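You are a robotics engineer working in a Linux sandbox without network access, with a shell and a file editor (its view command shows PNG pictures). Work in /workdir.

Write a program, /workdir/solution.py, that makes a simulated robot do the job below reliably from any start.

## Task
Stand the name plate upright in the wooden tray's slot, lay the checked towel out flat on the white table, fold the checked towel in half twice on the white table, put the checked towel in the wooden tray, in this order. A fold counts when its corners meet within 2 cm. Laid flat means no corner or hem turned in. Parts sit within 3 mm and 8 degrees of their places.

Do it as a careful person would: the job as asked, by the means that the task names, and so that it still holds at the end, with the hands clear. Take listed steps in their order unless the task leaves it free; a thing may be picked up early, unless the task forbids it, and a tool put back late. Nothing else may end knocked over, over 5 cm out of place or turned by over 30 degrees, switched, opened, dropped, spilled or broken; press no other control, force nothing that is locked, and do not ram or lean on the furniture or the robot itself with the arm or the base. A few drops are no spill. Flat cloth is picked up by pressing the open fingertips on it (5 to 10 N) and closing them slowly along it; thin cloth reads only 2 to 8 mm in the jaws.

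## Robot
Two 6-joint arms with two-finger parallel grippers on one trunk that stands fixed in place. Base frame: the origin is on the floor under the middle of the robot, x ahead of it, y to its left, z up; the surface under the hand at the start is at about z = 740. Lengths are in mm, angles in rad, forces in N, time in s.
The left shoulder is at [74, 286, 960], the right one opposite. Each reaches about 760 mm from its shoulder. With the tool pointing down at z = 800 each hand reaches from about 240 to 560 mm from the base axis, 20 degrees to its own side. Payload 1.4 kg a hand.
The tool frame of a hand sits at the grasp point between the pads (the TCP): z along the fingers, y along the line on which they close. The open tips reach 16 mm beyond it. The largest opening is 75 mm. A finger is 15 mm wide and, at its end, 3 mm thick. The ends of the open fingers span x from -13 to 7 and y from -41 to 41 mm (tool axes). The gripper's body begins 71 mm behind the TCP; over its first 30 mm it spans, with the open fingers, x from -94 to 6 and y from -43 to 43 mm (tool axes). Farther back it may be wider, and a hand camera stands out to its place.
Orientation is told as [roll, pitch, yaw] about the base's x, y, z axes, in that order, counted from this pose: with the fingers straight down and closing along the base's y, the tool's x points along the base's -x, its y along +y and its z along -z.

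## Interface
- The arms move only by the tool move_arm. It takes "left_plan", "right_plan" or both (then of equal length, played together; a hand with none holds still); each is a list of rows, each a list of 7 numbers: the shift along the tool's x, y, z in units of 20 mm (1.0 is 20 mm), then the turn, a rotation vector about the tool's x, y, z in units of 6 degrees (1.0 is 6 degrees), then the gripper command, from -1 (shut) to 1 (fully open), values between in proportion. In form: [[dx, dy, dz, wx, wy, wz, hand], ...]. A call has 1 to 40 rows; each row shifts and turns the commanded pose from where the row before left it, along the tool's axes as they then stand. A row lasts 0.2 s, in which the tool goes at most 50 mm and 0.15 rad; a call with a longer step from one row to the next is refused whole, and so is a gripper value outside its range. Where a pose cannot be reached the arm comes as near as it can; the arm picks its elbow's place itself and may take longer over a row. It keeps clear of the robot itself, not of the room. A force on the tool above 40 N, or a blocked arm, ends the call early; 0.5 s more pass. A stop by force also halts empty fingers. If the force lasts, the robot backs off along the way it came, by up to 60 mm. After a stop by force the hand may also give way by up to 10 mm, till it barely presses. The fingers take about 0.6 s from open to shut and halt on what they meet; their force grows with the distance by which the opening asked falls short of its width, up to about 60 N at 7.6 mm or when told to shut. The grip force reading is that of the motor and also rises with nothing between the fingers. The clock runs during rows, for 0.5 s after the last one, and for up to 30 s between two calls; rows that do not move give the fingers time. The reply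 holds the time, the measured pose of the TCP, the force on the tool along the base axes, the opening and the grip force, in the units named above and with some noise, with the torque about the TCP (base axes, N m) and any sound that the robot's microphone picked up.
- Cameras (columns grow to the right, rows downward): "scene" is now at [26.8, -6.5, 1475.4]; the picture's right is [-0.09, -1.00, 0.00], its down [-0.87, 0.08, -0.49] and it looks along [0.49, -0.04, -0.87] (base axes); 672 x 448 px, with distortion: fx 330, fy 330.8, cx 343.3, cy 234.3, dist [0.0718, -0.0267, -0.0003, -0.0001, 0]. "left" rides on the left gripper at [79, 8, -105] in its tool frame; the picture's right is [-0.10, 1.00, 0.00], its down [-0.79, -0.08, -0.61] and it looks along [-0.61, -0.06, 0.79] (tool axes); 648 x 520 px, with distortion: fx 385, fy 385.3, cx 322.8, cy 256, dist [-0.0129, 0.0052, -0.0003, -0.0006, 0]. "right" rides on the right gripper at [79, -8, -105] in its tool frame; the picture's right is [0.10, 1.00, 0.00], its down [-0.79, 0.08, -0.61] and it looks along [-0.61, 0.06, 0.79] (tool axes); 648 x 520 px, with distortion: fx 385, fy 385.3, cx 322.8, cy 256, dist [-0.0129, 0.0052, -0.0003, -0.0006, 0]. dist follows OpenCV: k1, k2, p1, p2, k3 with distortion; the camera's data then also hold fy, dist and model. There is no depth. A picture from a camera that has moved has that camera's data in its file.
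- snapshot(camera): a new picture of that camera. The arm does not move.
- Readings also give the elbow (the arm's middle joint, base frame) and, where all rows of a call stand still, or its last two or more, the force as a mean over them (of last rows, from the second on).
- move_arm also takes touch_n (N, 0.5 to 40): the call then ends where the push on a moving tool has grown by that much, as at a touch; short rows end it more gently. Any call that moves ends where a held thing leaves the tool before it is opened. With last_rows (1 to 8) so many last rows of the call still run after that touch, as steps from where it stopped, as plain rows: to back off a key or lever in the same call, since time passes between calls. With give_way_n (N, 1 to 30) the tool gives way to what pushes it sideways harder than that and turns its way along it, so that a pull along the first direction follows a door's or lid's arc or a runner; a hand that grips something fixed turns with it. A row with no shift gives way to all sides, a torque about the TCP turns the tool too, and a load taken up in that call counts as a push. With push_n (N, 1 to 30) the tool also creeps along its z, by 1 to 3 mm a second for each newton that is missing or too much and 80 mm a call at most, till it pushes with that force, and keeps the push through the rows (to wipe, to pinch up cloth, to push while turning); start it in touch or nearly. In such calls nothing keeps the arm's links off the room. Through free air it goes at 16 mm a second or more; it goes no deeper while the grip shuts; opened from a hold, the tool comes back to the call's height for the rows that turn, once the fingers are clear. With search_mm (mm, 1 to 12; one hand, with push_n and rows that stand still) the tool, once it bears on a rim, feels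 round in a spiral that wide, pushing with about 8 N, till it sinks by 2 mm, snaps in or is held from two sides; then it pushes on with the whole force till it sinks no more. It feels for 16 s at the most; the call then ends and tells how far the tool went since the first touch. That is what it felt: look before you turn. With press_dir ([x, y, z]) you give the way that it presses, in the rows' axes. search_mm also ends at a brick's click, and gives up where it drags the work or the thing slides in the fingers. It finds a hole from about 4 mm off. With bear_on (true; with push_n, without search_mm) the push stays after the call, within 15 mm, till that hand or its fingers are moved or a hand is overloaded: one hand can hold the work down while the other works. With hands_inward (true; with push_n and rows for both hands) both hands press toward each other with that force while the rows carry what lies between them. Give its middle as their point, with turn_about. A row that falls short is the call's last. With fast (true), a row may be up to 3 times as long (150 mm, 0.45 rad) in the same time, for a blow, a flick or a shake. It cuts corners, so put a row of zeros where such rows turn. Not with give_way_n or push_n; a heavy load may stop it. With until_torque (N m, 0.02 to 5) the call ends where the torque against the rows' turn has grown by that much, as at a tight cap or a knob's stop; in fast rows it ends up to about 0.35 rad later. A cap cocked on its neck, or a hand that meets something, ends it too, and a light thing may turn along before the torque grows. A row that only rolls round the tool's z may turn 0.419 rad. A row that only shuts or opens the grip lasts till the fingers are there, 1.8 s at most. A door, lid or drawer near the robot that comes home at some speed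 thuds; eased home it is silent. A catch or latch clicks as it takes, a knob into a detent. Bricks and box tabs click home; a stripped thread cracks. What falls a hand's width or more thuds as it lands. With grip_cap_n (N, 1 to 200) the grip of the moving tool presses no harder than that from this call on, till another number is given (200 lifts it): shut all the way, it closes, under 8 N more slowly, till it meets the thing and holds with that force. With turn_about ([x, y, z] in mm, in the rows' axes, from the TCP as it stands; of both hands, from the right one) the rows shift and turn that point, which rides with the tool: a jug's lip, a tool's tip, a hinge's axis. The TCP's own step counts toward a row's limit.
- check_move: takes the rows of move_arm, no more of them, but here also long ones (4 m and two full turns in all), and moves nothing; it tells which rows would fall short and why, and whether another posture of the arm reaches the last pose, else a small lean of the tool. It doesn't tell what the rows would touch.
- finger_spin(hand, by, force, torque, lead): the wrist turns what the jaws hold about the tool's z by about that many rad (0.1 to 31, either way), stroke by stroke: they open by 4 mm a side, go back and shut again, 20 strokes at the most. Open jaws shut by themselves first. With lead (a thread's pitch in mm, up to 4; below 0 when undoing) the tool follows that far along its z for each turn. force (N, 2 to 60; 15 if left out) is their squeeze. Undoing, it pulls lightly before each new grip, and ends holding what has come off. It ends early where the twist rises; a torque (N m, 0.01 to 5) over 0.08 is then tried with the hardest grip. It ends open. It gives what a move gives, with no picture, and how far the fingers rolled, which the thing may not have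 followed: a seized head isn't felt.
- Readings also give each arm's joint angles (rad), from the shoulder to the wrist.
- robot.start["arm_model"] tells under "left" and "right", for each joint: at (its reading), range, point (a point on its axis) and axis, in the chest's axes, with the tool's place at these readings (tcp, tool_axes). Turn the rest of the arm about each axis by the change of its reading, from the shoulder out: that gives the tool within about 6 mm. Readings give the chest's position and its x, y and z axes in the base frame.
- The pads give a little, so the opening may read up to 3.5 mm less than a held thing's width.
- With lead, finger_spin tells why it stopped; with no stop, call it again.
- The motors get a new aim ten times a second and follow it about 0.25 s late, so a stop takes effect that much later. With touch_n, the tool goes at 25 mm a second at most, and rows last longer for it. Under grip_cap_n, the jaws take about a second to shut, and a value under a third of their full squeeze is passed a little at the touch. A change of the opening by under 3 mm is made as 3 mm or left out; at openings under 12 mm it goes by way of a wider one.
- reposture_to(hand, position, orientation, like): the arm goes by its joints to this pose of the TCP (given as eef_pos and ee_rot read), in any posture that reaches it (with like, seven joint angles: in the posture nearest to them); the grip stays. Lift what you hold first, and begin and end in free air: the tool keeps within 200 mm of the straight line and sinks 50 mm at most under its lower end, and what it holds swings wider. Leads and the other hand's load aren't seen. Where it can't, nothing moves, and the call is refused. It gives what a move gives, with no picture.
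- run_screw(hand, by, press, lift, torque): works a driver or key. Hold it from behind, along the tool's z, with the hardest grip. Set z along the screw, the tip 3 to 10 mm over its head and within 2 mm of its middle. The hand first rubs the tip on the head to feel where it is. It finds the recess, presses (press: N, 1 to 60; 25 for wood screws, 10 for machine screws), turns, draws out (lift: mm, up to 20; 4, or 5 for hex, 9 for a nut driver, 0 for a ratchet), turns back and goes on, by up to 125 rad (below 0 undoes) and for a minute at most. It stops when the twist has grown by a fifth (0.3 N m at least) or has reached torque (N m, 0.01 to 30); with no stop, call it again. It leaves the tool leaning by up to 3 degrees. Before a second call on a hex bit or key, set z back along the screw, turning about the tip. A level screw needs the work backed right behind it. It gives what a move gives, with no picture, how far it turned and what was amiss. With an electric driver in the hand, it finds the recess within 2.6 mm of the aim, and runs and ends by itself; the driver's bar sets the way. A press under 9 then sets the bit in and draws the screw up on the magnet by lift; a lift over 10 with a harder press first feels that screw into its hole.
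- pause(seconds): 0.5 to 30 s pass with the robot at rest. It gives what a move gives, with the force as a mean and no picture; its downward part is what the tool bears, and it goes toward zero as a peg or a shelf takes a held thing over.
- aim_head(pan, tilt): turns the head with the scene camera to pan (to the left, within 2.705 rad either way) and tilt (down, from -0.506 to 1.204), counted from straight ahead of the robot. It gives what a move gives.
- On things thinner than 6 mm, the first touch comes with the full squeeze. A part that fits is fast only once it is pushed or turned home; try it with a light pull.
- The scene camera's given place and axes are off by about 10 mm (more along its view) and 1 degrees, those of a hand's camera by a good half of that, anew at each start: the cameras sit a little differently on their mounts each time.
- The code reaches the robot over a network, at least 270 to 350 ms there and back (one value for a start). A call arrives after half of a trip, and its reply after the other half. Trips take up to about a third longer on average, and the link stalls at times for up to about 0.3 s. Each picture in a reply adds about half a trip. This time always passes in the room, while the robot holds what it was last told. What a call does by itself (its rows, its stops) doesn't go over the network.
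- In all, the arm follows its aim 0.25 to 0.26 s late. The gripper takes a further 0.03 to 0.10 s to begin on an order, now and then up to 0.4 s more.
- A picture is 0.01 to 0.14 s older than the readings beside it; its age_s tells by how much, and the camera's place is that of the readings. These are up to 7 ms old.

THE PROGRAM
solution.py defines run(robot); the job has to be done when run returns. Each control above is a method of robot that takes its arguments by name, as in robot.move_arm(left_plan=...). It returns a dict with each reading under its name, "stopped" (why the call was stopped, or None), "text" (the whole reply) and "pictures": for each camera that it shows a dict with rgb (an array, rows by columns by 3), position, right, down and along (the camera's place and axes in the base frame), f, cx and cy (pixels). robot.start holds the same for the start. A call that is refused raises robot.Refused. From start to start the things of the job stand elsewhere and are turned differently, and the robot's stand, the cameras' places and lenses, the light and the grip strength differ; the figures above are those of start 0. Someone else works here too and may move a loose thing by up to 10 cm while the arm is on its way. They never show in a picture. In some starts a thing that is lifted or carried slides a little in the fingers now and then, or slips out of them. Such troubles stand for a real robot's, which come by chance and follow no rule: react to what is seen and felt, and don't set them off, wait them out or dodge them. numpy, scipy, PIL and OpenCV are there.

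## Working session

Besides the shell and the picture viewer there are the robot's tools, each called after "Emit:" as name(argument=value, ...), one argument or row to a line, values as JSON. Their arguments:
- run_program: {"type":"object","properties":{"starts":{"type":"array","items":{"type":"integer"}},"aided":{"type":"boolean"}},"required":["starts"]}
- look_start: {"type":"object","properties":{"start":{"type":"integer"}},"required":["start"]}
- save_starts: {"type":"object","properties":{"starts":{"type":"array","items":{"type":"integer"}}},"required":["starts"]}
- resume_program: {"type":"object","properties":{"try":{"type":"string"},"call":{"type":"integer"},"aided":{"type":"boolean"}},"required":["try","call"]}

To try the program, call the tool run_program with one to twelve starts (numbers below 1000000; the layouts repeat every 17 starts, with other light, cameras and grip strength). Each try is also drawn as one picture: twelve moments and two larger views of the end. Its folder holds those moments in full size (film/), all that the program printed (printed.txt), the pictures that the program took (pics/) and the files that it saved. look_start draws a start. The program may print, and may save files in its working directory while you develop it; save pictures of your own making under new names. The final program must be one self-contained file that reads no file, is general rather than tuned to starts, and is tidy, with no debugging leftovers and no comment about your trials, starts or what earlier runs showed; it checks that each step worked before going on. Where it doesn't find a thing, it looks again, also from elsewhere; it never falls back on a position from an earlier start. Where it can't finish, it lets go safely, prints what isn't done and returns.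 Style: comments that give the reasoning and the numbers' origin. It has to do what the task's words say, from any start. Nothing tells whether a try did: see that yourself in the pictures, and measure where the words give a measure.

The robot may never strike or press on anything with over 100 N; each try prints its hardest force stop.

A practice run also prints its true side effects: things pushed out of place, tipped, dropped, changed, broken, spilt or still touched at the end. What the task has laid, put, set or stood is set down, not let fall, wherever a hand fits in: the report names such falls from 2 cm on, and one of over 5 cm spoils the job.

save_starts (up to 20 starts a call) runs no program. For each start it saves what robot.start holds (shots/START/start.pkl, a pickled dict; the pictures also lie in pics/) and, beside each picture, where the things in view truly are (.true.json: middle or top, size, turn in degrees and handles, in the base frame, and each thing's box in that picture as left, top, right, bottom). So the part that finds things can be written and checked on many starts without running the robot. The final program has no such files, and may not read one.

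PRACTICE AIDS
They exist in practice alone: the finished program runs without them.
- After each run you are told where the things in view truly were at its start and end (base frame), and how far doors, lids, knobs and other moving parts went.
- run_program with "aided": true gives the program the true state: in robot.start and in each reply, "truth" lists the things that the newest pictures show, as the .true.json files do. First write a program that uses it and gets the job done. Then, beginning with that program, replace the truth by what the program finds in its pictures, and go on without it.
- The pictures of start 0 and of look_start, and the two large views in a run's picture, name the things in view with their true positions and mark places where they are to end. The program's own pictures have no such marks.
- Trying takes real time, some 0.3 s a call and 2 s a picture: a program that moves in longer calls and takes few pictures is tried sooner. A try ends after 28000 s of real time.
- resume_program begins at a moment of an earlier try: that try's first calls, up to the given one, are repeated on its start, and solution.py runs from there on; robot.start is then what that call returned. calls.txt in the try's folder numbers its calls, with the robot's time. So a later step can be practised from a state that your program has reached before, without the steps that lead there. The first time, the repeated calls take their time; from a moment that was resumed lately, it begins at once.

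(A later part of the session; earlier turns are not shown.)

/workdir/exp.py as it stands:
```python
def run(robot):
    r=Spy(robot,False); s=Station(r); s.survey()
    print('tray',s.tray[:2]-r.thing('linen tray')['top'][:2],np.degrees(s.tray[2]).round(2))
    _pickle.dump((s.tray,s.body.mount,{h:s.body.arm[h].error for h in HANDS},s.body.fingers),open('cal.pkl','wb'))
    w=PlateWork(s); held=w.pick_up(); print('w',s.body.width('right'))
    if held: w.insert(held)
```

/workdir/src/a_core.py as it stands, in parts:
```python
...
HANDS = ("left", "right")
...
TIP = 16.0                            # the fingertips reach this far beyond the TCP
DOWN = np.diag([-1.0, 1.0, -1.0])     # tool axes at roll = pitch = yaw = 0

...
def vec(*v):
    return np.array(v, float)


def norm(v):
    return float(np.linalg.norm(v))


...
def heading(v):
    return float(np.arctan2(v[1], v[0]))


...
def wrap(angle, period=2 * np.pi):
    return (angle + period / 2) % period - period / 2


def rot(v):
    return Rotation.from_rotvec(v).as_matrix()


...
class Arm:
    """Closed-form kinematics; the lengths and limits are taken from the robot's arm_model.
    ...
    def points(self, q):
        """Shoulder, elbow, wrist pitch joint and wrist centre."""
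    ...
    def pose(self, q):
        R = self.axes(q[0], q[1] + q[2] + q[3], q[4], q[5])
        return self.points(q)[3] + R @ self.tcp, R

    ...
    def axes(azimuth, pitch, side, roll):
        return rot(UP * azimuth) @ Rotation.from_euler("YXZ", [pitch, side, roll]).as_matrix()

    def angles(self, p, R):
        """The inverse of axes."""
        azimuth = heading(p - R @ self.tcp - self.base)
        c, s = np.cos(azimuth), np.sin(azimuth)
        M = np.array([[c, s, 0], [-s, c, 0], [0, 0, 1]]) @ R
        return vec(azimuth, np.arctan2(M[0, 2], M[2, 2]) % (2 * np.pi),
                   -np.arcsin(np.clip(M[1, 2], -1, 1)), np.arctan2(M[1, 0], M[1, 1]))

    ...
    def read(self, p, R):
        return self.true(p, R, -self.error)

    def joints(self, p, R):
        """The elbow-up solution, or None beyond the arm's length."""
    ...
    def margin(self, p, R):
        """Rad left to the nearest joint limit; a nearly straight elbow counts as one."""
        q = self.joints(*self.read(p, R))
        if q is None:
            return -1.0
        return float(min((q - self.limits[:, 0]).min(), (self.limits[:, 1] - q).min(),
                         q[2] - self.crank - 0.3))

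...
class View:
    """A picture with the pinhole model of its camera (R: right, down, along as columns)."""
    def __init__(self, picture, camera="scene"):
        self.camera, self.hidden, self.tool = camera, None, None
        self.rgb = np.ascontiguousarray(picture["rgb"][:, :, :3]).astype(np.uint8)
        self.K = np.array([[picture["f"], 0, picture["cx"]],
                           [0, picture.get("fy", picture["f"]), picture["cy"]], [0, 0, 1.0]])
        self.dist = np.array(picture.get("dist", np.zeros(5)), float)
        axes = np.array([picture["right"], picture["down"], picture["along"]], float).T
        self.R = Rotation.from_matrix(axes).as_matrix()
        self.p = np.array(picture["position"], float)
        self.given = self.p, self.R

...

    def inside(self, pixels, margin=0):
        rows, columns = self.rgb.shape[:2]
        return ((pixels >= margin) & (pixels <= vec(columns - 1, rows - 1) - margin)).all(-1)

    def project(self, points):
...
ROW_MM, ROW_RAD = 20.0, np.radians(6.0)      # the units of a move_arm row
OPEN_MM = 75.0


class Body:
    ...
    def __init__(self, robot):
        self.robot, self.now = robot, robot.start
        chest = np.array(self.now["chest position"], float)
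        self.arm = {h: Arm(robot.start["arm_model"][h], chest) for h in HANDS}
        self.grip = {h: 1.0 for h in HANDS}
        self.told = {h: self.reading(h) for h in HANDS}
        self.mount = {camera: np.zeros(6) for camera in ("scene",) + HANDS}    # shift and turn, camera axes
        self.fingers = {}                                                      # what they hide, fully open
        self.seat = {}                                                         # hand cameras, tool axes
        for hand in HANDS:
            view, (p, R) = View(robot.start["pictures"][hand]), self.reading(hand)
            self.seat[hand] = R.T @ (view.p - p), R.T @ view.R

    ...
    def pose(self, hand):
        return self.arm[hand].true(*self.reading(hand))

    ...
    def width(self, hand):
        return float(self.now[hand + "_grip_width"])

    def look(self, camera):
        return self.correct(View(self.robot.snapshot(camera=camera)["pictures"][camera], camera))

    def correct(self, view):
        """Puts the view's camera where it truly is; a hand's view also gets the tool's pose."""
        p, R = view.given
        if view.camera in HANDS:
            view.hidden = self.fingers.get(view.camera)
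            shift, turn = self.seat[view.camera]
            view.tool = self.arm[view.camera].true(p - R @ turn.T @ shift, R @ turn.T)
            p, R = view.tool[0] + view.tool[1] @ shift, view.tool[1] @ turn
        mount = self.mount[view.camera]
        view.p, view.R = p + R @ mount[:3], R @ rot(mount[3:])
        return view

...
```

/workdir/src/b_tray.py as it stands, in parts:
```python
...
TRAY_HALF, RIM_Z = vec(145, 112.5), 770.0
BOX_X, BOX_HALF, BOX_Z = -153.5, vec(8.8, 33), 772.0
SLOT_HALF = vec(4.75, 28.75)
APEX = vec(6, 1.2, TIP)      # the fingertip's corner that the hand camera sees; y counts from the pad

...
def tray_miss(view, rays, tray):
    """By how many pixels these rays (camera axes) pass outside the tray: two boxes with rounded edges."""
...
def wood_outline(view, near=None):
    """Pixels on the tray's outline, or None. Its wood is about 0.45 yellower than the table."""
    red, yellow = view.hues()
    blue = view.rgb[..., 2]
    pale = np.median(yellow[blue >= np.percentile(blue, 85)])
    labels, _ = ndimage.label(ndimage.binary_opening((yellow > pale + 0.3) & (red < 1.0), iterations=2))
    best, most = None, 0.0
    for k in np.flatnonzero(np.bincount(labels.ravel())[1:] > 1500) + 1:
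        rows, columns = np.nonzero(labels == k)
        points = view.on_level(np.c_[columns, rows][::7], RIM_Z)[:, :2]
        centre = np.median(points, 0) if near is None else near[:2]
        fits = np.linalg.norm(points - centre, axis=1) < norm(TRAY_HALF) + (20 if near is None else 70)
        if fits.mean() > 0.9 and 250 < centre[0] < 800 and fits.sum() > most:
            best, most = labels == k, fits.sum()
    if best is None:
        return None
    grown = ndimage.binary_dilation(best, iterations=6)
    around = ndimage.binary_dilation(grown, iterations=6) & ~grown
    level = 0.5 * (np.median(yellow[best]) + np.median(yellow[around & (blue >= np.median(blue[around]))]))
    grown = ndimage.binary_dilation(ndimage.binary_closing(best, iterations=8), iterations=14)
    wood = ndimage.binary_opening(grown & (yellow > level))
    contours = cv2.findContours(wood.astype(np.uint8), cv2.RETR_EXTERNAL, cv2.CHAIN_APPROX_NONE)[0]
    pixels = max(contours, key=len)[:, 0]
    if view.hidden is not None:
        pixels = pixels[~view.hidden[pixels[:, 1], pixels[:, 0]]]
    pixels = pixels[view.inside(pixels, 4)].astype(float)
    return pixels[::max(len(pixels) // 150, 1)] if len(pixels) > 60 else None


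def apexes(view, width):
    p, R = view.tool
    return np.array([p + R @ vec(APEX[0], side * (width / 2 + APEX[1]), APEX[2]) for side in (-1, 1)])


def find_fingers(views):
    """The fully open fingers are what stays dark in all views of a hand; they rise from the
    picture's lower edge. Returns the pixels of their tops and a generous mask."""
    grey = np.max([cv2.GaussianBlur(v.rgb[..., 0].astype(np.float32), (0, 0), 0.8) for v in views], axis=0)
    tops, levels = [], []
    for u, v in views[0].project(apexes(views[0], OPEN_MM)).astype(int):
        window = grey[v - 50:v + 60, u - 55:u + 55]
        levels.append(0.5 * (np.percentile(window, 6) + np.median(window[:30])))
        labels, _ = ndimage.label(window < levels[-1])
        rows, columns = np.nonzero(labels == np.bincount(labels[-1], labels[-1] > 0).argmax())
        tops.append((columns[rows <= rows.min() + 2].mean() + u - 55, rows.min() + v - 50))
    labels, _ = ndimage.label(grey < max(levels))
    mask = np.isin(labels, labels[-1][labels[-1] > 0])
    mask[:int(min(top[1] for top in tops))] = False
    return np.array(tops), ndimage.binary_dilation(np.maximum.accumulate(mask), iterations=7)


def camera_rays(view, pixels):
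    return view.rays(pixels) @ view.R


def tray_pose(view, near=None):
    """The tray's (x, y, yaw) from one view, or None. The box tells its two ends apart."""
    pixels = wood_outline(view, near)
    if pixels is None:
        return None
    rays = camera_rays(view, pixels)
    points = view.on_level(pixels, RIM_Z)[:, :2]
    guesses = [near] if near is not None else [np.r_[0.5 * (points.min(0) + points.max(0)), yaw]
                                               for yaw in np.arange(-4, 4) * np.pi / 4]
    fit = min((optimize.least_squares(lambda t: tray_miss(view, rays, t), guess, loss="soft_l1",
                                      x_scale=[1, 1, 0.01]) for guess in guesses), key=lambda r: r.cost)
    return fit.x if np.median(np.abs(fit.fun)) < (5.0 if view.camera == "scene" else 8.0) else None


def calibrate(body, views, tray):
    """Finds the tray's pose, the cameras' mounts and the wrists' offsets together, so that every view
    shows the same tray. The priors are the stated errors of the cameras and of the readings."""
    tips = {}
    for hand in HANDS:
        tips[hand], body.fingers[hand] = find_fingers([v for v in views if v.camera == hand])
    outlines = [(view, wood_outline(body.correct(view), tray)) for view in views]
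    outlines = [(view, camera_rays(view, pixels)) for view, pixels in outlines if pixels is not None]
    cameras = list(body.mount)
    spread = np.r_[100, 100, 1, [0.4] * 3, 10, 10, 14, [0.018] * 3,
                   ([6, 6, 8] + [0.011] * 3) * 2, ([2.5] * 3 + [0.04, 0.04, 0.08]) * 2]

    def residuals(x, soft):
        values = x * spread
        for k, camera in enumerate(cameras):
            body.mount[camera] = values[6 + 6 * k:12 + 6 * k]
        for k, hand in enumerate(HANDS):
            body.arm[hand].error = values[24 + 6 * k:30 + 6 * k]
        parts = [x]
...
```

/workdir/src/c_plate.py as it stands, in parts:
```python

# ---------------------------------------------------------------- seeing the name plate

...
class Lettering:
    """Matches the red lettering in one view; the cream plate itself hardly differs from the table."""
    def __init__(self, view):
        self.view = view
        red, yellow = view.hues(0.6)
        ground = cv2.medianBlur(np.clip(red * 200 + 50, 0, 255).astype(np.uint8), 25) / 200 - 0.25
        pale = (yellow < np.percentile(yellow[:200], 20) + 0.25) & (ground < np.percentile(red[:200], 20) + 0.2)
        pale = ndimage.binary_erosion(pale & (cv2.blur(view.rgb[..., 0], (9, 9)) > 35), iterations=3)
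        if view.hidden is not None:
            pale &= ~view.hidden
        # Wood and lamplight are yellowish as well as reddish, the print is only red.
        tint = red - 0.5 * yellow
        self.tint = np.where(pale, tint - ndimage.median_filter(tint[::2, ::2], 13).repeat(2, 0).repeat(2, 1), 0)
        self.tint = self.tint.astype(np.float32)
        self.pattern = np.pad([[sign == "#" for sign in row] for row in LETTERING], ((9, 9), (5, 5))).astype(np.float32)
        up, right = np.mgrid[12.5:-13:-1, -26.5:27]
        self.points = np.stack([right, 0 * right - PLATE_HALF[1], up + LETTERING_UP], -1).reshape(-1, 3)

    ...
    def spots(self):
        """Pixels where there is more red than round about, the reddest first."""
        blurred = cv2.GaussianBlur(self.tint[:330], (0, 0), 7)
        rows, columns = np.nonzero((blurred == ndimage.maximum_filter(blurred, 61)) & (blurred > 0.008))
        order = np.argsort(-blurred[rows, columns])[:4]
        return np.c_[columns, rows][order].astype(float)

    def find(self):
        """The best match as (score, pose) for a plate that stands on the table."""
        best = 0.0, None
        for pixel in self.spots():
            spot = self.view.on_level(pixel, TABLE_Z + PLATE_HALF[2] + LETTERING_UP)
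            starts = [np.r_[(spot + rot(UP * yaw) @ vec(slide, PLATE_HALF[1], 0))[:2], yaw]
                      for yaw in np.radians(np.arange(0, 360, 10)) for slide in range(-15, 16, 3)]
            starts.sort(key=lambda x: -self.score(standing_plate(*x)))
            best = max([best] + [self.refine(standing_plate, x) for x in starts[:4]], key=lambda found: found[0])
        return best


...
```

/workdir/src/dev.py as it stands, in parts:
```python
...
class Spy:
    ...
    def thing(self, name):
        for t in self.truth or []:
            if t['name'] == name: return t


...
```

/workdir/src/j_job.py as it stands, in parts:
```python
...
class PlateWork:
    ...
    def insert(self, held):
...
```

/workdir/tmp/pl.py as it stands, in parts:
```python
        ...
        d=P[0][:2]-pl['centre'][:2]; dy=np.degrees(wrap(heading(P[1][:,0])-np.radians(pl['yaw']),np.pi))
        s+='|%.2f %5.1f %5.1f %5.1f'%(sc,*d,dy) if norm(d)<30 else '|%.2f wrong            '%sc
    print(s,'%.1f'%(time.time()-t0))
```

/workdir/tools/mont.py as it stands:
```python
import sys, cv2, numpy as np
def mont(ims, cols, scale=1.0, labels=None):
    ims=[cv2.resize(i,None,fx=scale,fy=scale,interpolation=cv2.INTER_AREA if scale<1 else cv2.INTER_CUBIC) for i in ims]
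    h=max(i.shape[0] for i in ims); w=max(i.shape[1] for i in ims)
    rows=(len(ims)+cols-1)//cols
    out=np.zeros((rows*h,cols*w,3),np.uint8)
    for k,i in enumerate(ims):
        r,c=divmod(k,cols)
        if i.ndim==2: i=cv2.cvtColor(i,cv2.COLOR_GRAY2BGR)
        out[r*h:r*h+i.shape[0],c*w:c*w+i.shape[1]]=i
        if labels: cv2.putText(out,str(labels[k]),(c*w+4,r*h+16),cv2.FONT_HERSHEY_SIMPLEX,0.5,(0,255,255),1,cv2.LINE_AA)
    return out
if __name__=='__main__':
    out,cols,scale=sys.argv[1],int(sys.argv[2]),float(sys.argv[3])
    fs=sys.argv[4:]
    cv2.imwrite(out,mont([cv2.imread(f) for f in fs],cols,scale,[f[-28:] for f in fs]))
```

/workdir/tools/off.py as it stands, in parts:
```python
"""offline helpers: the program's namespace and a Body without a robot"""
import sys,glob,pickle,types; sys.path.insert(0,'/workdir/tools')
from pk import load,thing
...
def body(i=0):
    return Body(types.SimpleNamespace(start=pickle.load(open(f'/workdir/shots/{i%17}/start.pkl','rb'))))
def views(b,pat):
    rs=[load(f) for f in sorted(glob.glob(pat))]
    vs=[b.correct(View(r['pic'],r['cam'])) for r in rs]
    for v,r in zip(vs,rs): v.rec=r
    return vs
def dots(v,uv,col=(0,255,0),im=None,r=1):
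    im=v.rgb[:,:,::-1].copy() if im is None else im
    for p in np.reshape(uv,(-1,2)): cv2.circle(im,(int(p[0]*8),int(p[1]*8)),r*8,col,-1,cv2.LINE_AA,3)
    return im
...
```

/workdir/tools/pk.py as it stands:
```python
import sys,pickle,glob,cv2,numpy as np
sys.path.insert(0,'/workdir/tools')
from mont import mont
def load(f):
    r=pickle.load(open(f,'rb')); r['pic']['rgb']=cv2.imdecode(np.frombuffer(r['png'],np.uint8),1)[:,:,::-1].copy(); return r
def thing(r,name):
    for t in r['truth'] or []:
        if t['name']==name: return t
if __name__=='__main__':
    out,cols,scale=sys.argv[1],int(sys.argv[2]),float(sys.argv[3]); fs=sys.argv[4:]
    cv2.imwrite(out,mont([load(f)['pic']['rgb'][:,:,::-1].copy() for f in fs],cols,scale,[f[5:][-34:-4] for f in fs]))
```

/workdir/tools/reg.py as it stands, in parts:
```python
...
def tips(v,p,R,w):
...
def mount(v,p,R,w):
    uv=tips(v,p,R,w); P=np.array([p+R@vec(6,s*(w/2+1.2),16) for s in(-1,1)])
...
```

View /workdir/tmp/a.png

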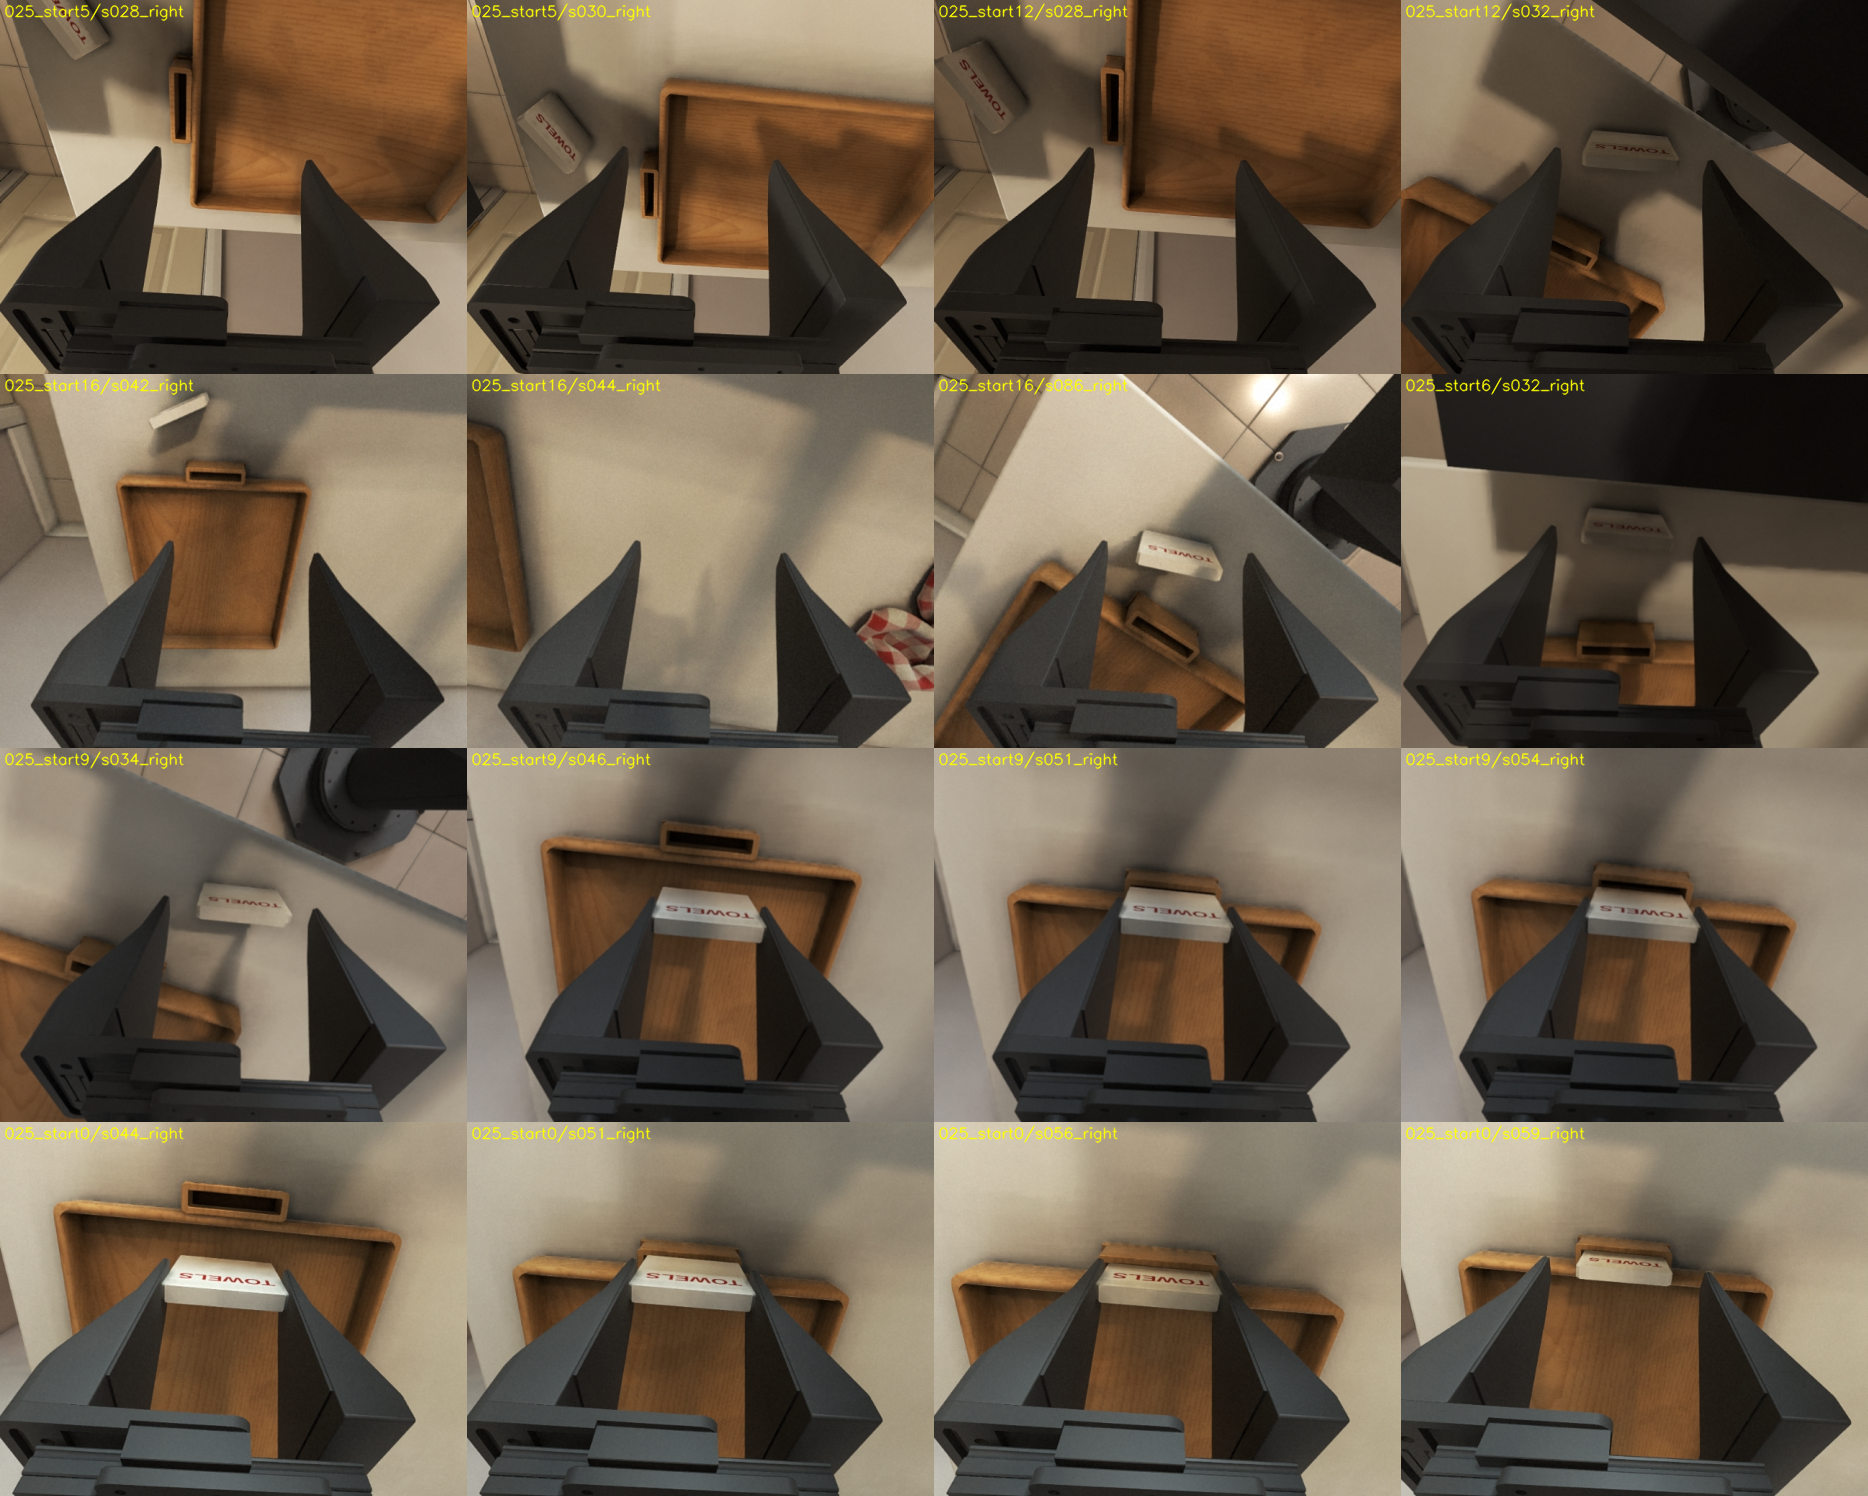

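```bash
cd /workdir; cat >> tools/off.py <<'E'
def tried(run,i):
    b=body(i); d=f'/workdir/runs/{run}_start{i}'; t,b.mount,e,b.fingers=pickle.load(open(d+'/cal.pkl','rb'))[:4]
    for h in HANDS: b.arm[h].error=e[h]
    vs=views(b,d+'/s*.pkl')
    return b,dict(zip([int(f.split('/s')[-1][:3]) for f in sorted(glob.glob(d+'/s*.pkl'))],vs)),t
E
cat > tmp/d.py <<'E'
import sys,time; sys.path.insert(0,'/workdir/tools')
from off import *
ims=[]
for i,k in ((5,34),(12,32),(16,86),(6,32)):
    b,vs,t=tried('025',i); v=vs[k]; L=Lettering(v); sc,P=L.find(); print(sc,P[0],thing(v.rec,'name plate')['centre'],L.spots())
    ims.append(dots(v,v.project(P[0]+L.points[[0,53,-1,-54]]@P[1].T),r=2)[100:330,150:500]); ims.append(np.clip(L.tint*600+100,0,255).astype(np.uint8)[100:330,150:500])
b=body(16)
for v in views(b,'/workdir/runs/025_start16/s*scene.pkl'):
    t=tray_pose(v); print(t[:2],np.degrees(t[2]),v.given[0],v.rec['state']['head pan, tilt'])
cv2.imwrite('/workdir/tmp/a.png',mont(ims,4,1.2))
E
python tmp/d.py
```

```text
0.3989526033401489 [ 238.  -358.1  768. ] [238.0, -357.0, 768.0] [[279. 200.]
 [396.  97.]
 [349. 207.]]
0.33239954710006714 [ 220.9 -378.5  768. ] [221.0, -362.0, 768.0] [[277. 202.]
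 [348. 209.]
 [500. 211.]]
0.17644833028316498 [ 163.9 -444.1  768. ] [251.0, -455.0, 768.0] [[479. 115.]]
0.5001243948936462 [ 205.7 -361.6  768. ] [207.0, -370.0, 768.0] [[274. 208.]
 [345. 216.]]
[ 429.5 -406. ] -179.1171509751354 [  27.8    0.  1476.1] [0.0, 1.052]
[ 440.3 -394.7] -1.869592063243828 [  12.5  -45.1 1476.1] [-0.656, 1.052]
[ 455.8 -393.7] -1.4081781567661402 [ -19.7  -69.  1476.1] [-1.206, 1.052]
[ 429.9 -405.2] 179.66429487743477 [  27.8    0.1 1476.2] [0.002, 1.052]
[ 429.9 -405.7] 179.91222784050018 [  27.8    0.1 1476.2] [0.002, 1.052]
[ 437.7 -395.4] -181.1530978016549 [  12.5  -45.1 1476.2] [-0.656, 1.052]
[ 456.3 -394.1] -1.1967986487874818 [ -19.7  -69.  1476.2] [-1.206, 1.052]
[ 433.3 -405. ] -0.5389180057374675 [  27.8   -0.1 1476.2] [-0.002, 1.052]
[ 433.2 -404.8] -0.41394459934495503 [  27.8   -0.1 1476.2] [-0.002, 1.052]
[ 439.4 -394.5] -2.157268489475523 [  12.7  -44.7 1476.2] [-0.651, 1.052]
[ 457.1 -394. ] -1.0130033041628579 [ -19.2  -68.8 1476.2] [-1.199, 1.051]
[ 433.2 -405.3] -1.0497368354742602 [  27.8   -0.1 1476.2] [-0.002, 1.051]
```

View /workdir/tmp/a.png

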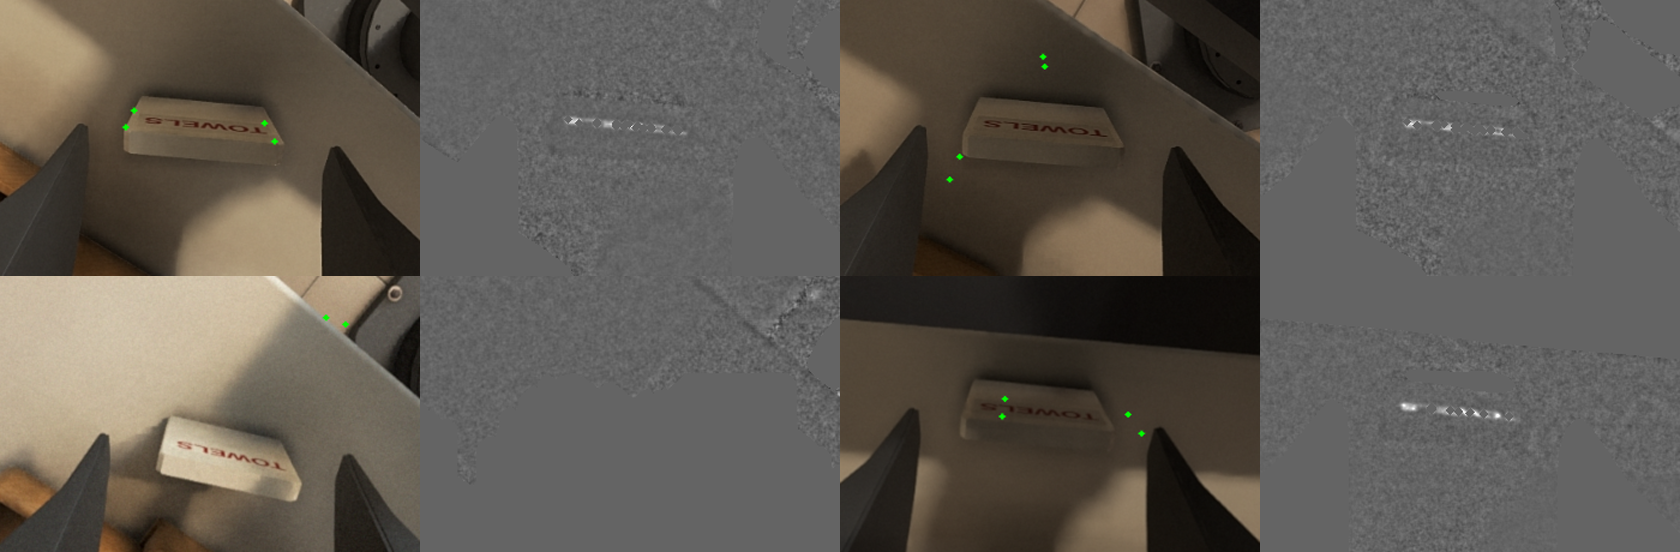

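```bash
cd /workdir; cat > tmp/d.py <<'E'
import sys,time; sys.path.insert(0,'/workdir/tools')
from off import *
ims=[]
def fmask(view,width):
    p,R=view.tool; mask=np.zeros(view.rgb.shape[:2],np.uint8)
    for side in(-1,1):
        pts=[(x,side*(width/2+y),z) for x,y,z in ((7,0,16),(7,3,16),(-13,0,16),(7,27,-42),(-50,0,-60),(7,0,-70),(7,20,-70))]
        cv2.fillConvexPoly(mask,cv2.convexHull(view.project(p+np.array(pts)@R.T).astype(np.int32)),1)
    top=view.project(p+np.array([(6,y,-50) for y in(-60,60)])@R.T)[:,1].min(); mask[int(top):]=1
    return mask>0
for i,k,w in ((16,19,75),(16,10,75),(9,46,55),(5,19,75),(5,10,75),(0,44,55)):
    b,vs,t=tried('025',i); v=vs[k]; m=fmask(v,w); im=np.clip(v.rgb[:,:,::-1]*1.4,0,255).astype(np.uint8); im[m^ndimage.binary_erosion(m)]=(0,255,0); ims.append(im)
cv2.imwrite('/workdir/tmp/a.png',mont(ims,3,0.8))
E
python tmp/d.py
```

```text
(no output)
```

View /workdir/tmp/a.png

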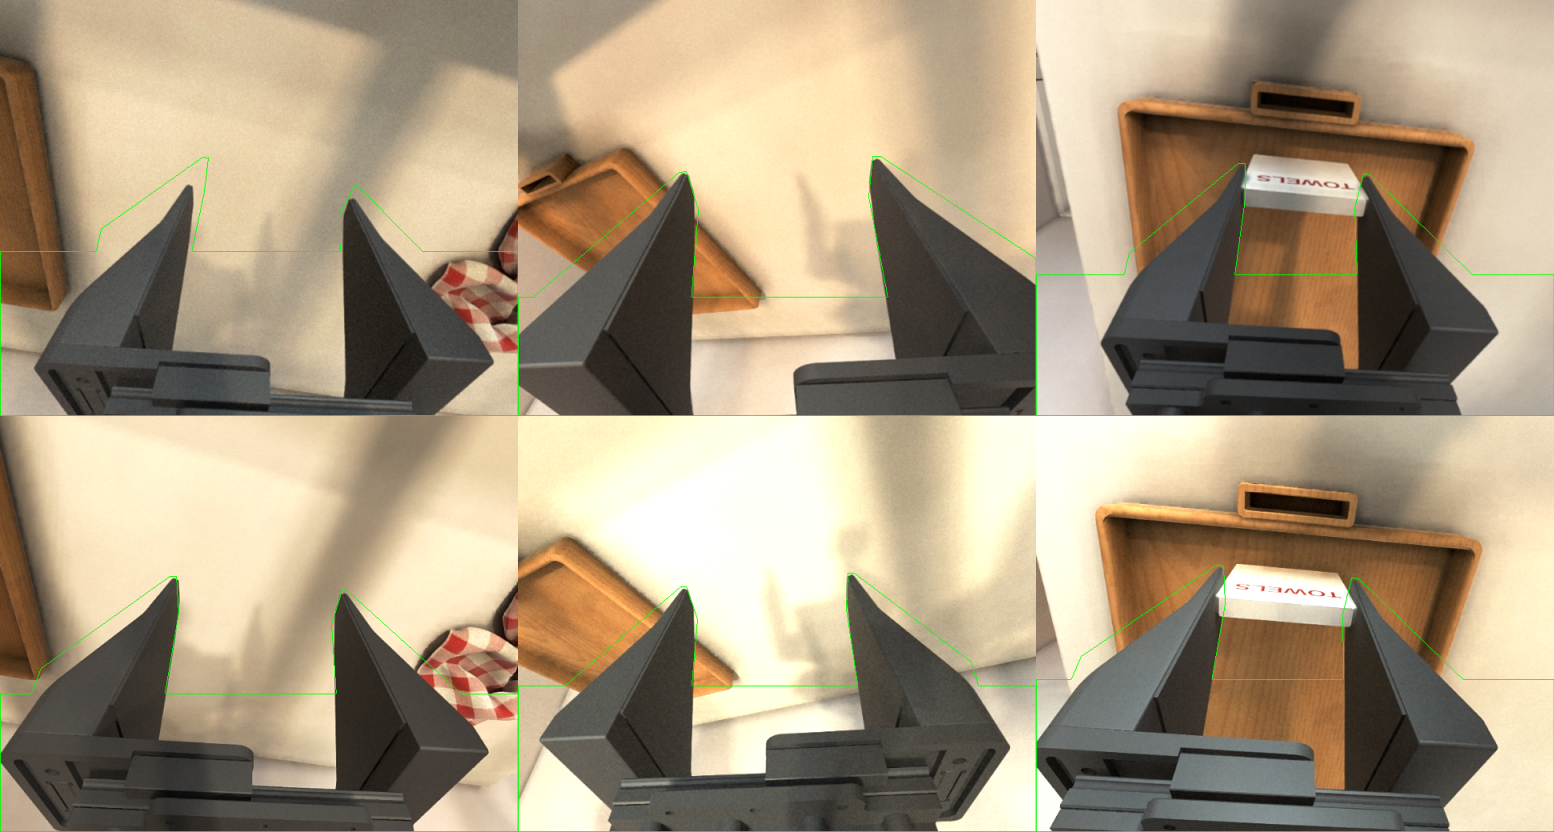

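```bash
cd /workdir; python - <<'P'
s=open('src/b_tray.py').read()
a=s.index('def find_fingers'); b=s.index('def camera_rays')
s=s[:a]+'''def find_fingertips(view):
    """The pixels of the fully open fingers' tops, which are far darker than any shadow on the table."""
    grey = cv2.GaussianBlur(view.rgb[..., 0].astype(np.float32), (0, 0), 0.8)
    ratio = grey / np.maximum(cv2.morphologyEx(grey, cv2.MORPH_CLOSE, np.ones((1, 91), np.uint8)), 1)
    tops = []
    for u, v in view.project(apexes(view, OPEN_MM)).astype(int):
        window = ratio[v - 60:v + 60, u - 70:u + 70]
        labels, _ = ndimage.label(window < 0.5 * (1 + np.percentile(window, 4)))
        rows, columns = np.nonzero(labels == np.bincount(labels.ravel(), (labels > 0).ravel() / window.ravel()).argmax())
        tops.append((columns[rows <= rows.min() + 2].mean() + u - 70, rows.min() + v - 60))
    return np.array(tops)


'''+s[b:]
s=s.replace('''    if view.hidden is not None:
        pixels = pixels[~view.hidden[pixels[:, 1], pixels[:, 0]]]
''','''    pixels = pixels[~view.hidden()[pixels[:, 1], pixels[:, 0]]]
''')
s=s.replace('''def calibrate(body, views, tray):''','''def calibrate(body, views, bare, tray):''')
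s=s.replace('''    tips = {}
    for hand in HANDS:
        tips[hand], body.fingers[hand] = find_fingers([v for v in views if v.camera == hand])
''','''    tips = {hand: find_fingertips(view) for hand, view in bare.items()}

    def tip_misses(hand):
        view = body.correct(bare[hand])
        return (view.project(apexes(view, OPEN_MM)) - tips[hand]).ravel() / 1.5

    # First the fingertips alone, to know which part of each picture the fingers hide.
    for hand in HANDS:
        def mount_misses(x):
            body.mount[hand] = x * CAMERA_SPREAD
            return np.r_[x, tip_misses(hand)]
        mount_misses(optimize.least_squares(mount_misses, np.zeros(6)).x)
''')
s=s.replace("([6, 6, 8] + [0.011] * 3) * 2,","CAMERA_SPREAD, CAMERA_SPREAD,")
s=s.replace("APEX = vec(","CAMERA_SPREAD = vec(6, 6, 8, 0.011, 0.011, 0.011)     # a hand camera's stated error: mm, rad\nAPEX = vec(")
s=s.replace('''        for hand in HANDS:
            view = body.correct(next(v for v in views if v.camera == hand))
            parts.append((view.project(apexes(view, OPEN_MM)) - tips[hand]).ravel() / 1.5)
        return np.concatenate(parts)
''','''        return np.concatenate(parts + [tip_misses(hand) for hand in HANDS])
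''')
a=s.index('    guesses = [near]'); b=s.index('def calibrate')
s=s[:a]+'''    guesses = [near] if near is not None else [np.r_[0.5 * (points.min(0) + points.max(0)), yaw]
                                               for yaw in np.arange(-4, 4) * np.pi / 4]
    # The fourth unknown is a margin in pixels: an uncalibrated camera shows the tray too large or small.
    fit = min((optimize.least_squares(lambda t: tray_miss(view, rays, t[:3]) - t[3], np.r_[guess, 0], loss="soft_l1",
                                      x_scale=[1, 1, 0.01, 1]) for guess in guesses), key=lambda r: r.cost)
    return np.r_[fit.x[:2], wrap(fit.x[2])] if np.median(np.abs(fit.fun)) < 1.5 and abs(fit.x[3]) < 7 else None


'''+s[b:]
open('src/b_tray.py','w').write(s)
s=open('src/a_core.py').read()
s=s.replace("self.camera, self.hidden, self.tool = camera, None, None","self.camera, self.tool, self.opening = camera, None, OPEN_MM")
s=s.replace("        self.fingers = {}                                                      # what they hide, fully open\n","").replace("            view.hidden = self.fingers.get(view.camera)\n","")
s=s.replace("OPEN_MM = 75.0\n","").replace("DOWN = np.diag","OPEN_MM = 75.0\nDOWN = np.diag")
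s=s.replace('''        return self.correct(View(self.robot.snapshot(camera=camera)["pictures"][camera], camera))
''','''        view = View(self.robot.snapshot(camera=camera)["pictures"][camera], camera)
        if camera in HANDS:
            view.opening = self.width(camera)
        return self.correct(view)
''')
s=s.replace('''    def inside(self''','''    def hidden(self):
        """The pixels that a hand camera's own fingers and gripper cover, with a margin."""
        mask = np.zeros(self.rgb.shape[:2], np.uint8)
        if self.tool is not None:
            p, R = self.tool
            for side in (-1, 1):
                finger = [(x, side * (self.opening / 2 + y), z) for x, y, z in
                          ((7, 0, 16), (7, 3, 16), (-13, 0, 16), (7, 27, -50), (-50, 0, -60), (7, 0, -75), (7, 20, -75))]
                cv2.fillConvexPoly(mask, cv2.convexHull(self.project(p + finger @ R.T).astype(np.int32)), 1)
            mask[int(self.project(p + R @ vec(6, 0, -64))[1]):] = 1
        return cv2.dilate(mask, np.ones((13, 13), np.uint8)) > 0

    def inside(self''')
open('src/a_core.py','w').write(s)
s=open('src/c_plate.py').read()
a=s.index('        ground = cv2.medianBlur'); b=s.index('        self.pattern =')
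s=s[:a]+'''        # Wood and lamplight are yellowish as well as reddish, the print is only red.
        tint = red - 0.5 * yellow
        ground = cv2.medianBlur(np.clip(tint * 200 + 60, 0, 255).astype(np.uint8), 27) / 200 - 0.3
        usable = (ground < 0.2) & (cv2.blur(view.rgb[..., 0], (9, 9)) > 35) & ~view.hidden()
        self.tint = np.where(usable, tint - ground, 0).astype(np.float32)
'''+s[b:]
s=s.replace("cv2.GaussianBlur(self.tint[:330], (0, 0), 7)","cv2.GaussianBlur(self.tint[:330], (0, 0), 9)").replace("[:4]\n        return np.c_","[:5]\n        return np.c_").replace("range(-15, 16, 3)","range(-18, 19, 3)").replace("maximum_filter(blurred, 61)","maximum_filter(blurred, 81)")
open('src/c_plate.py','w').write(s)
s=open('src/b_tray.py').read().replace("vec(8.8, 33), 772.0","vec(8.8, 33), 770.5"); open('src/b_tray.py','w').write(s)
s=open('tools/off.py').read()
s=s.replace("    for v,r in zip(vs,rs): v.rec=r","    for v,r in zip(vs,rs):\n        v.rec=r\n        if v.camera in HANDS: v.opening=r['state'].get(v.camera+'_grip_width',75)").replace("t,b.mount,e,b.fingers=pickle.load(open(d+'/cal.pkl','rb'))[:4]","t,b.mount,e=pickle.load(open(d+'/cal.pkl','rb'))[:3]")
open('tools/off.py','w').write(s)
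P
cat > tmp/d.py <<'E'
import sys,time; sys.path.insert(0,'/workdir/tools')
from off import *
ims=[]
for i in (0,1,4,5,6,9,11,12,13,14,15,16):
    b=body(i); vs=views(b,f'/workdir/runs/025_start{i}/s*.pkl'); t=tray_pose(vs[0]); bare={'left':vs[3],'right':vs[7]}
    for v in bare.values():
        for q in find_fingertips(v): ims.append(dots(v,q,r=1)[int(q[1])-25:int(q[1])+25,int(q[0])-25:int(q[0])+25])
    t2,res=calibrate(b,vs[:3]+vs[4:7]+vs[8:10],bare,t); tr=thing(vs[0].rec,'linen tray')['top']
    pickle.dump((t2,b.mount,{h:b.arm[h].error for h in HANDS}),open(f'/workdir/runs/025_start{i}/cal.pkl','wb'))
    s='%2d %s %.2f %s'%(i,t2[:2]-tr[:2],np.degrees(t2[2]),(tray_pose(b.correct(vs[10]))-t2)*(1,1,57))
    pl=[p for p in (thing(v.rec,'name plate') for v in vs) if p][0]
    for v in [v for v in vs[10:] if v.camera=='right' and v.opening>70][-5:]:
        if (thing(v.rec,'name plate') or pl)['centre']!=pl['centre']: continue
        sc,P=Lettering(b.correct(v)).find()
        if P is None: s+='|   none'; continue
        d=P[0][:2]-pl['centre'][:2]; dy=np.degrees(wrap(heading(P[1][:,0])-np.radians(pl['yaw']),np.pi))
        s+='|%.2f %5.1f %5.1f %5.1f'%(sc,*d,dy) if norm(d)<30 else '|%.2f wrong'%sc
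    print(s)
cv2.imwrite('/workdir/tmp/a.png',mont(ims,12,2.2))
E
python tmp/d.py
```

```text
 0 [ -5.1 -10.1] -1.38 [-0.2 -0.   0. ]|0.89  -4.7  -9.7  -0.0|0.89  -2.6  -6.1  -0.9
 1 [-4.3 -5.1] -0.78 [ 0.1 -0.3  0.2]|0.56 wrong|0.91  -2.8  -1.3  -0.8|0.88  -2.4  -3.5  -0.8
 4 [ -4.8 -19.7] -1.96 [0.2 0.  0. ]|0.75 wrong|0.76 wrong|0.81  -8.6 -12.8  -2.1|0.91  -5.6 -12.9  -1.3
 5 [-1.1 -4.4] -0.65 [ 0.  -0.2  0.1]|0.74 wrong|0.92   0.4  -2.7  -0.7|0.88  -0.8  -2.5  -1.0
 6 [-3.4 -8.1] -0.97 [0.  0.  0.2]|0.90  -3.2  -3.7  -0.7|0.89  -0.8  -3.4  -1.2|0.88  -0.5  -2.3  -1.3
 9 [-4.7 -9.7] -1.11 [-0.  -0.1  0.2]|0.41 wrong|0.91  -2.8  -7.5  -0.9|0.90  -2.1  -3.4  -0.8
11 [-2.3 -1.5] -0.41 [-0.2  0.1  0.1]|0.76  -1.3  -4.2  -0.2
12 [-4.  -7.2] -0.86 [-0.2 -0.3 -0.1]|0.88  -3.3  -2.1  -0.7|0.89  -2.9  -2.4  -0.6
13 [ -4.6 -10.4] -1.38 [-0.4 -0.1  0.1]|0.67 wrong|0.26 wrong|0.86  -2.9  -7.2  -1.4|0.86  -3.7  -2.2  -1.6
14 [-4.1 -2.4] -0.63 [ 0.  -0.2  0. ]|0.88  -1.9  -6.0   0.9|0.92  -2.4   0.3  -0.4
15 [-2.1 -3.5] -0.64 [-0.  -0.1  0.2]|0.65 wrong|0.90  -1.1  -2.7  -0.0|0.88   0.8   1.4   0.0
16 [ -6.  -11.4] -1.38 [0.1 0.1 0.1]|0.64  -3.7  -7.1  -0.9|0.92  -4.3 -12.0  -0.6|0.60 wrong|0.86  -4.3 -12.8  -1.5|0.90  -3.1  -8.2  -1.3
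```

View /workdir/tmp/a.png

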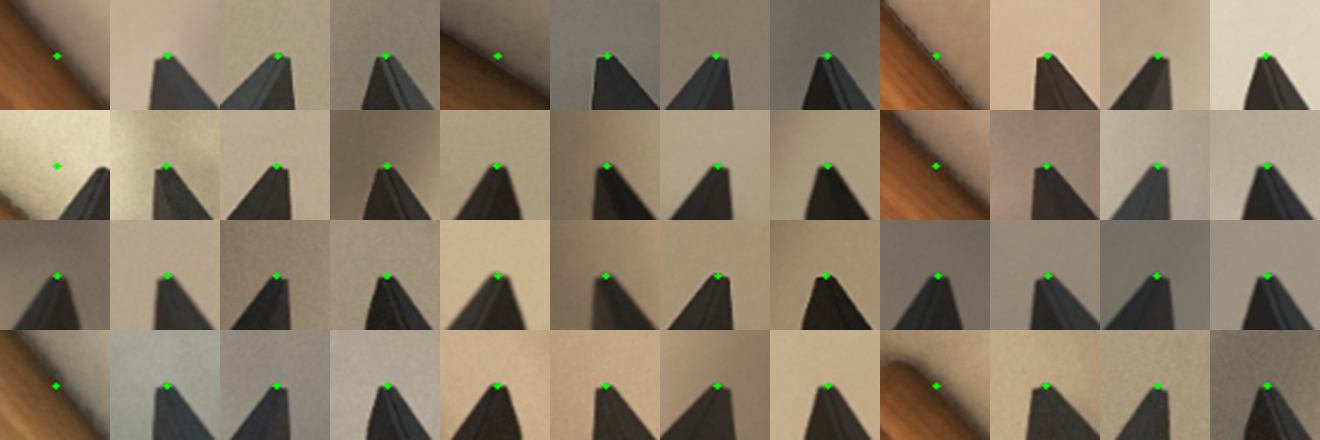

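```bash
cd /workdir; cat > tmp/mod.py <<'E'
import sys,time; sys.path.insert(0,'/workdir/tools')
import off
from off import *
def true2(self,p,R,error=None):
    e=self.error if error is None else error
    q=self.joints(p,R)
    if MODE==0: return p+e[:3],self.axes(*(self.angles(p,R)+np.r_[0,e[3:]]))
    if MODE==1: return self.pose(q+np.r_[e[:3]*0.003,e[3:]])
    if MODE==2:
        p2,R2=self.pose(q+np.r_[e[:3]*0.003,0,0,0]); return p2,self.axes(*(self.angles(p2,R2)+np.r_[0,e[3:]]))
    if MODE==3:
        a=self.angles(p,R); R2=self.axes(*(a+np.r_[0,e[3:]])); w=p-R@self.tcp
        return w+R2@self.tcp+R2@e[:3]*2.5,R2
    if MODE==4:
        a=self.angles(p,R); return p+e[:3],self.axes(*(a+np.r_[0,e[3],0,0]))@rot(vec(e[4],0,e[5]))
    if MODE==5: return p+e[:3],R@rot(e[3:])
Arm.true=true2
ls=optimize.least_squares
def spy(*a,**k):
    global COST
    r=ls(*a,**k); COST=r.cost; return r
optimize.least_squares=spy
for i in (0,4,6,11,12,13,15):
    s='%2d'%i
    for MODE in range(6):
        b=body(i); vs=views(b,f'/workdir/runs/025_start{i}/s*.pkl'); t=tray_pose(vs[0]); bare={'left':vs[3] if i in(6,11,12,13,15) else vs[4],'right':vs[7]}
        t2,res=calibrate(b,vs[:3]+vs[4:7]+vs[8:10],bare,t); tr=thing(vs[0].rec,'linen tray')['top']
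        s+=' | %5.1f %5.1f %5.2f c%3.0f'%(*(t2[:2]-tr[:2]),np.degrees(t2[2]),COST)
    print(s,flush=True)
E
python tmp/mod.py
```

```text
 0 |  -3.0  -2.2 -0.74 c 51 |  -4.3  -6.1 -0.91 c 48 |  -1.3  -1.6 -0.61 c 49 |  -2.8  -7.6 -0.91 c 46 |   0.0   2.9 -0.08 c 57 |   2.4   2.2  0.03 c 63
 4 |  -1.0  -1.5 -0.19 c 39 | -11.5  -6.9 -1.23 c 40 |  -2.8  -3.4 -0.45 c 39 |  -8.3  -5.4 -0.95 c 38 |  -1.2  -2.0 -0.25 c 39 |   0.0  -2.6 -0.23 c 68
 6 |  -3.4  -8.1 -0.97 c 57 |   0.7  -1.1 -0.14 c 46 |  -0.0  -5.9 -0.63 c 53 |   0.2  -4.6 -0.43 c 47 |  -5.5  -6.9 -0.95 c 68 |  -4.5  -5.6 -0.87 c 81
11 |  -2.3  -1.5 -0.41 c 51 |  -3.2  -5.4 -0.71 c 47 |   0.0   0.5 -0.12 c 48 |  -1.6  -3.7 -0.48 c 46 |   1.8   4.7  0.45 c 68 |   2.7   5.0  0.54 c 68
12 |  -4.0  -7.2 -0.86 c 62 |  -0.4   2.2  0.08 c 52 |  -0.9  -5.2 -0.54 c 60 |  -0.1  -2.7 -0.28 c 50 |  -7.9  -9.2 -1.19 c 85 |  -7.9  -9.4 -1.31 c 93
13 |  -4.6 -10.4 -1.38 c 60 |  -3.5  -4.8 -0.73 c 52 |  -1.3  -6.6 -0.91 c 56 |  -2.2  -9.0 -1.03 c 50 |  -7.4 -10.5 -1.56 c 80 |  -5.2  -7.9 -1.21 c 88
15 |  -2.1  -3.5 -0.64 c 47 |  -0.7  -3.1 -0.48 c 44 |  -0.6  -2.6 -0.43 c 44 |  -1.0  -3.2 -0.45 c 43 |  -0.7  -3.4 -0.50 c 49 |  -2.9  -2.8 -0.59 c 53
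```

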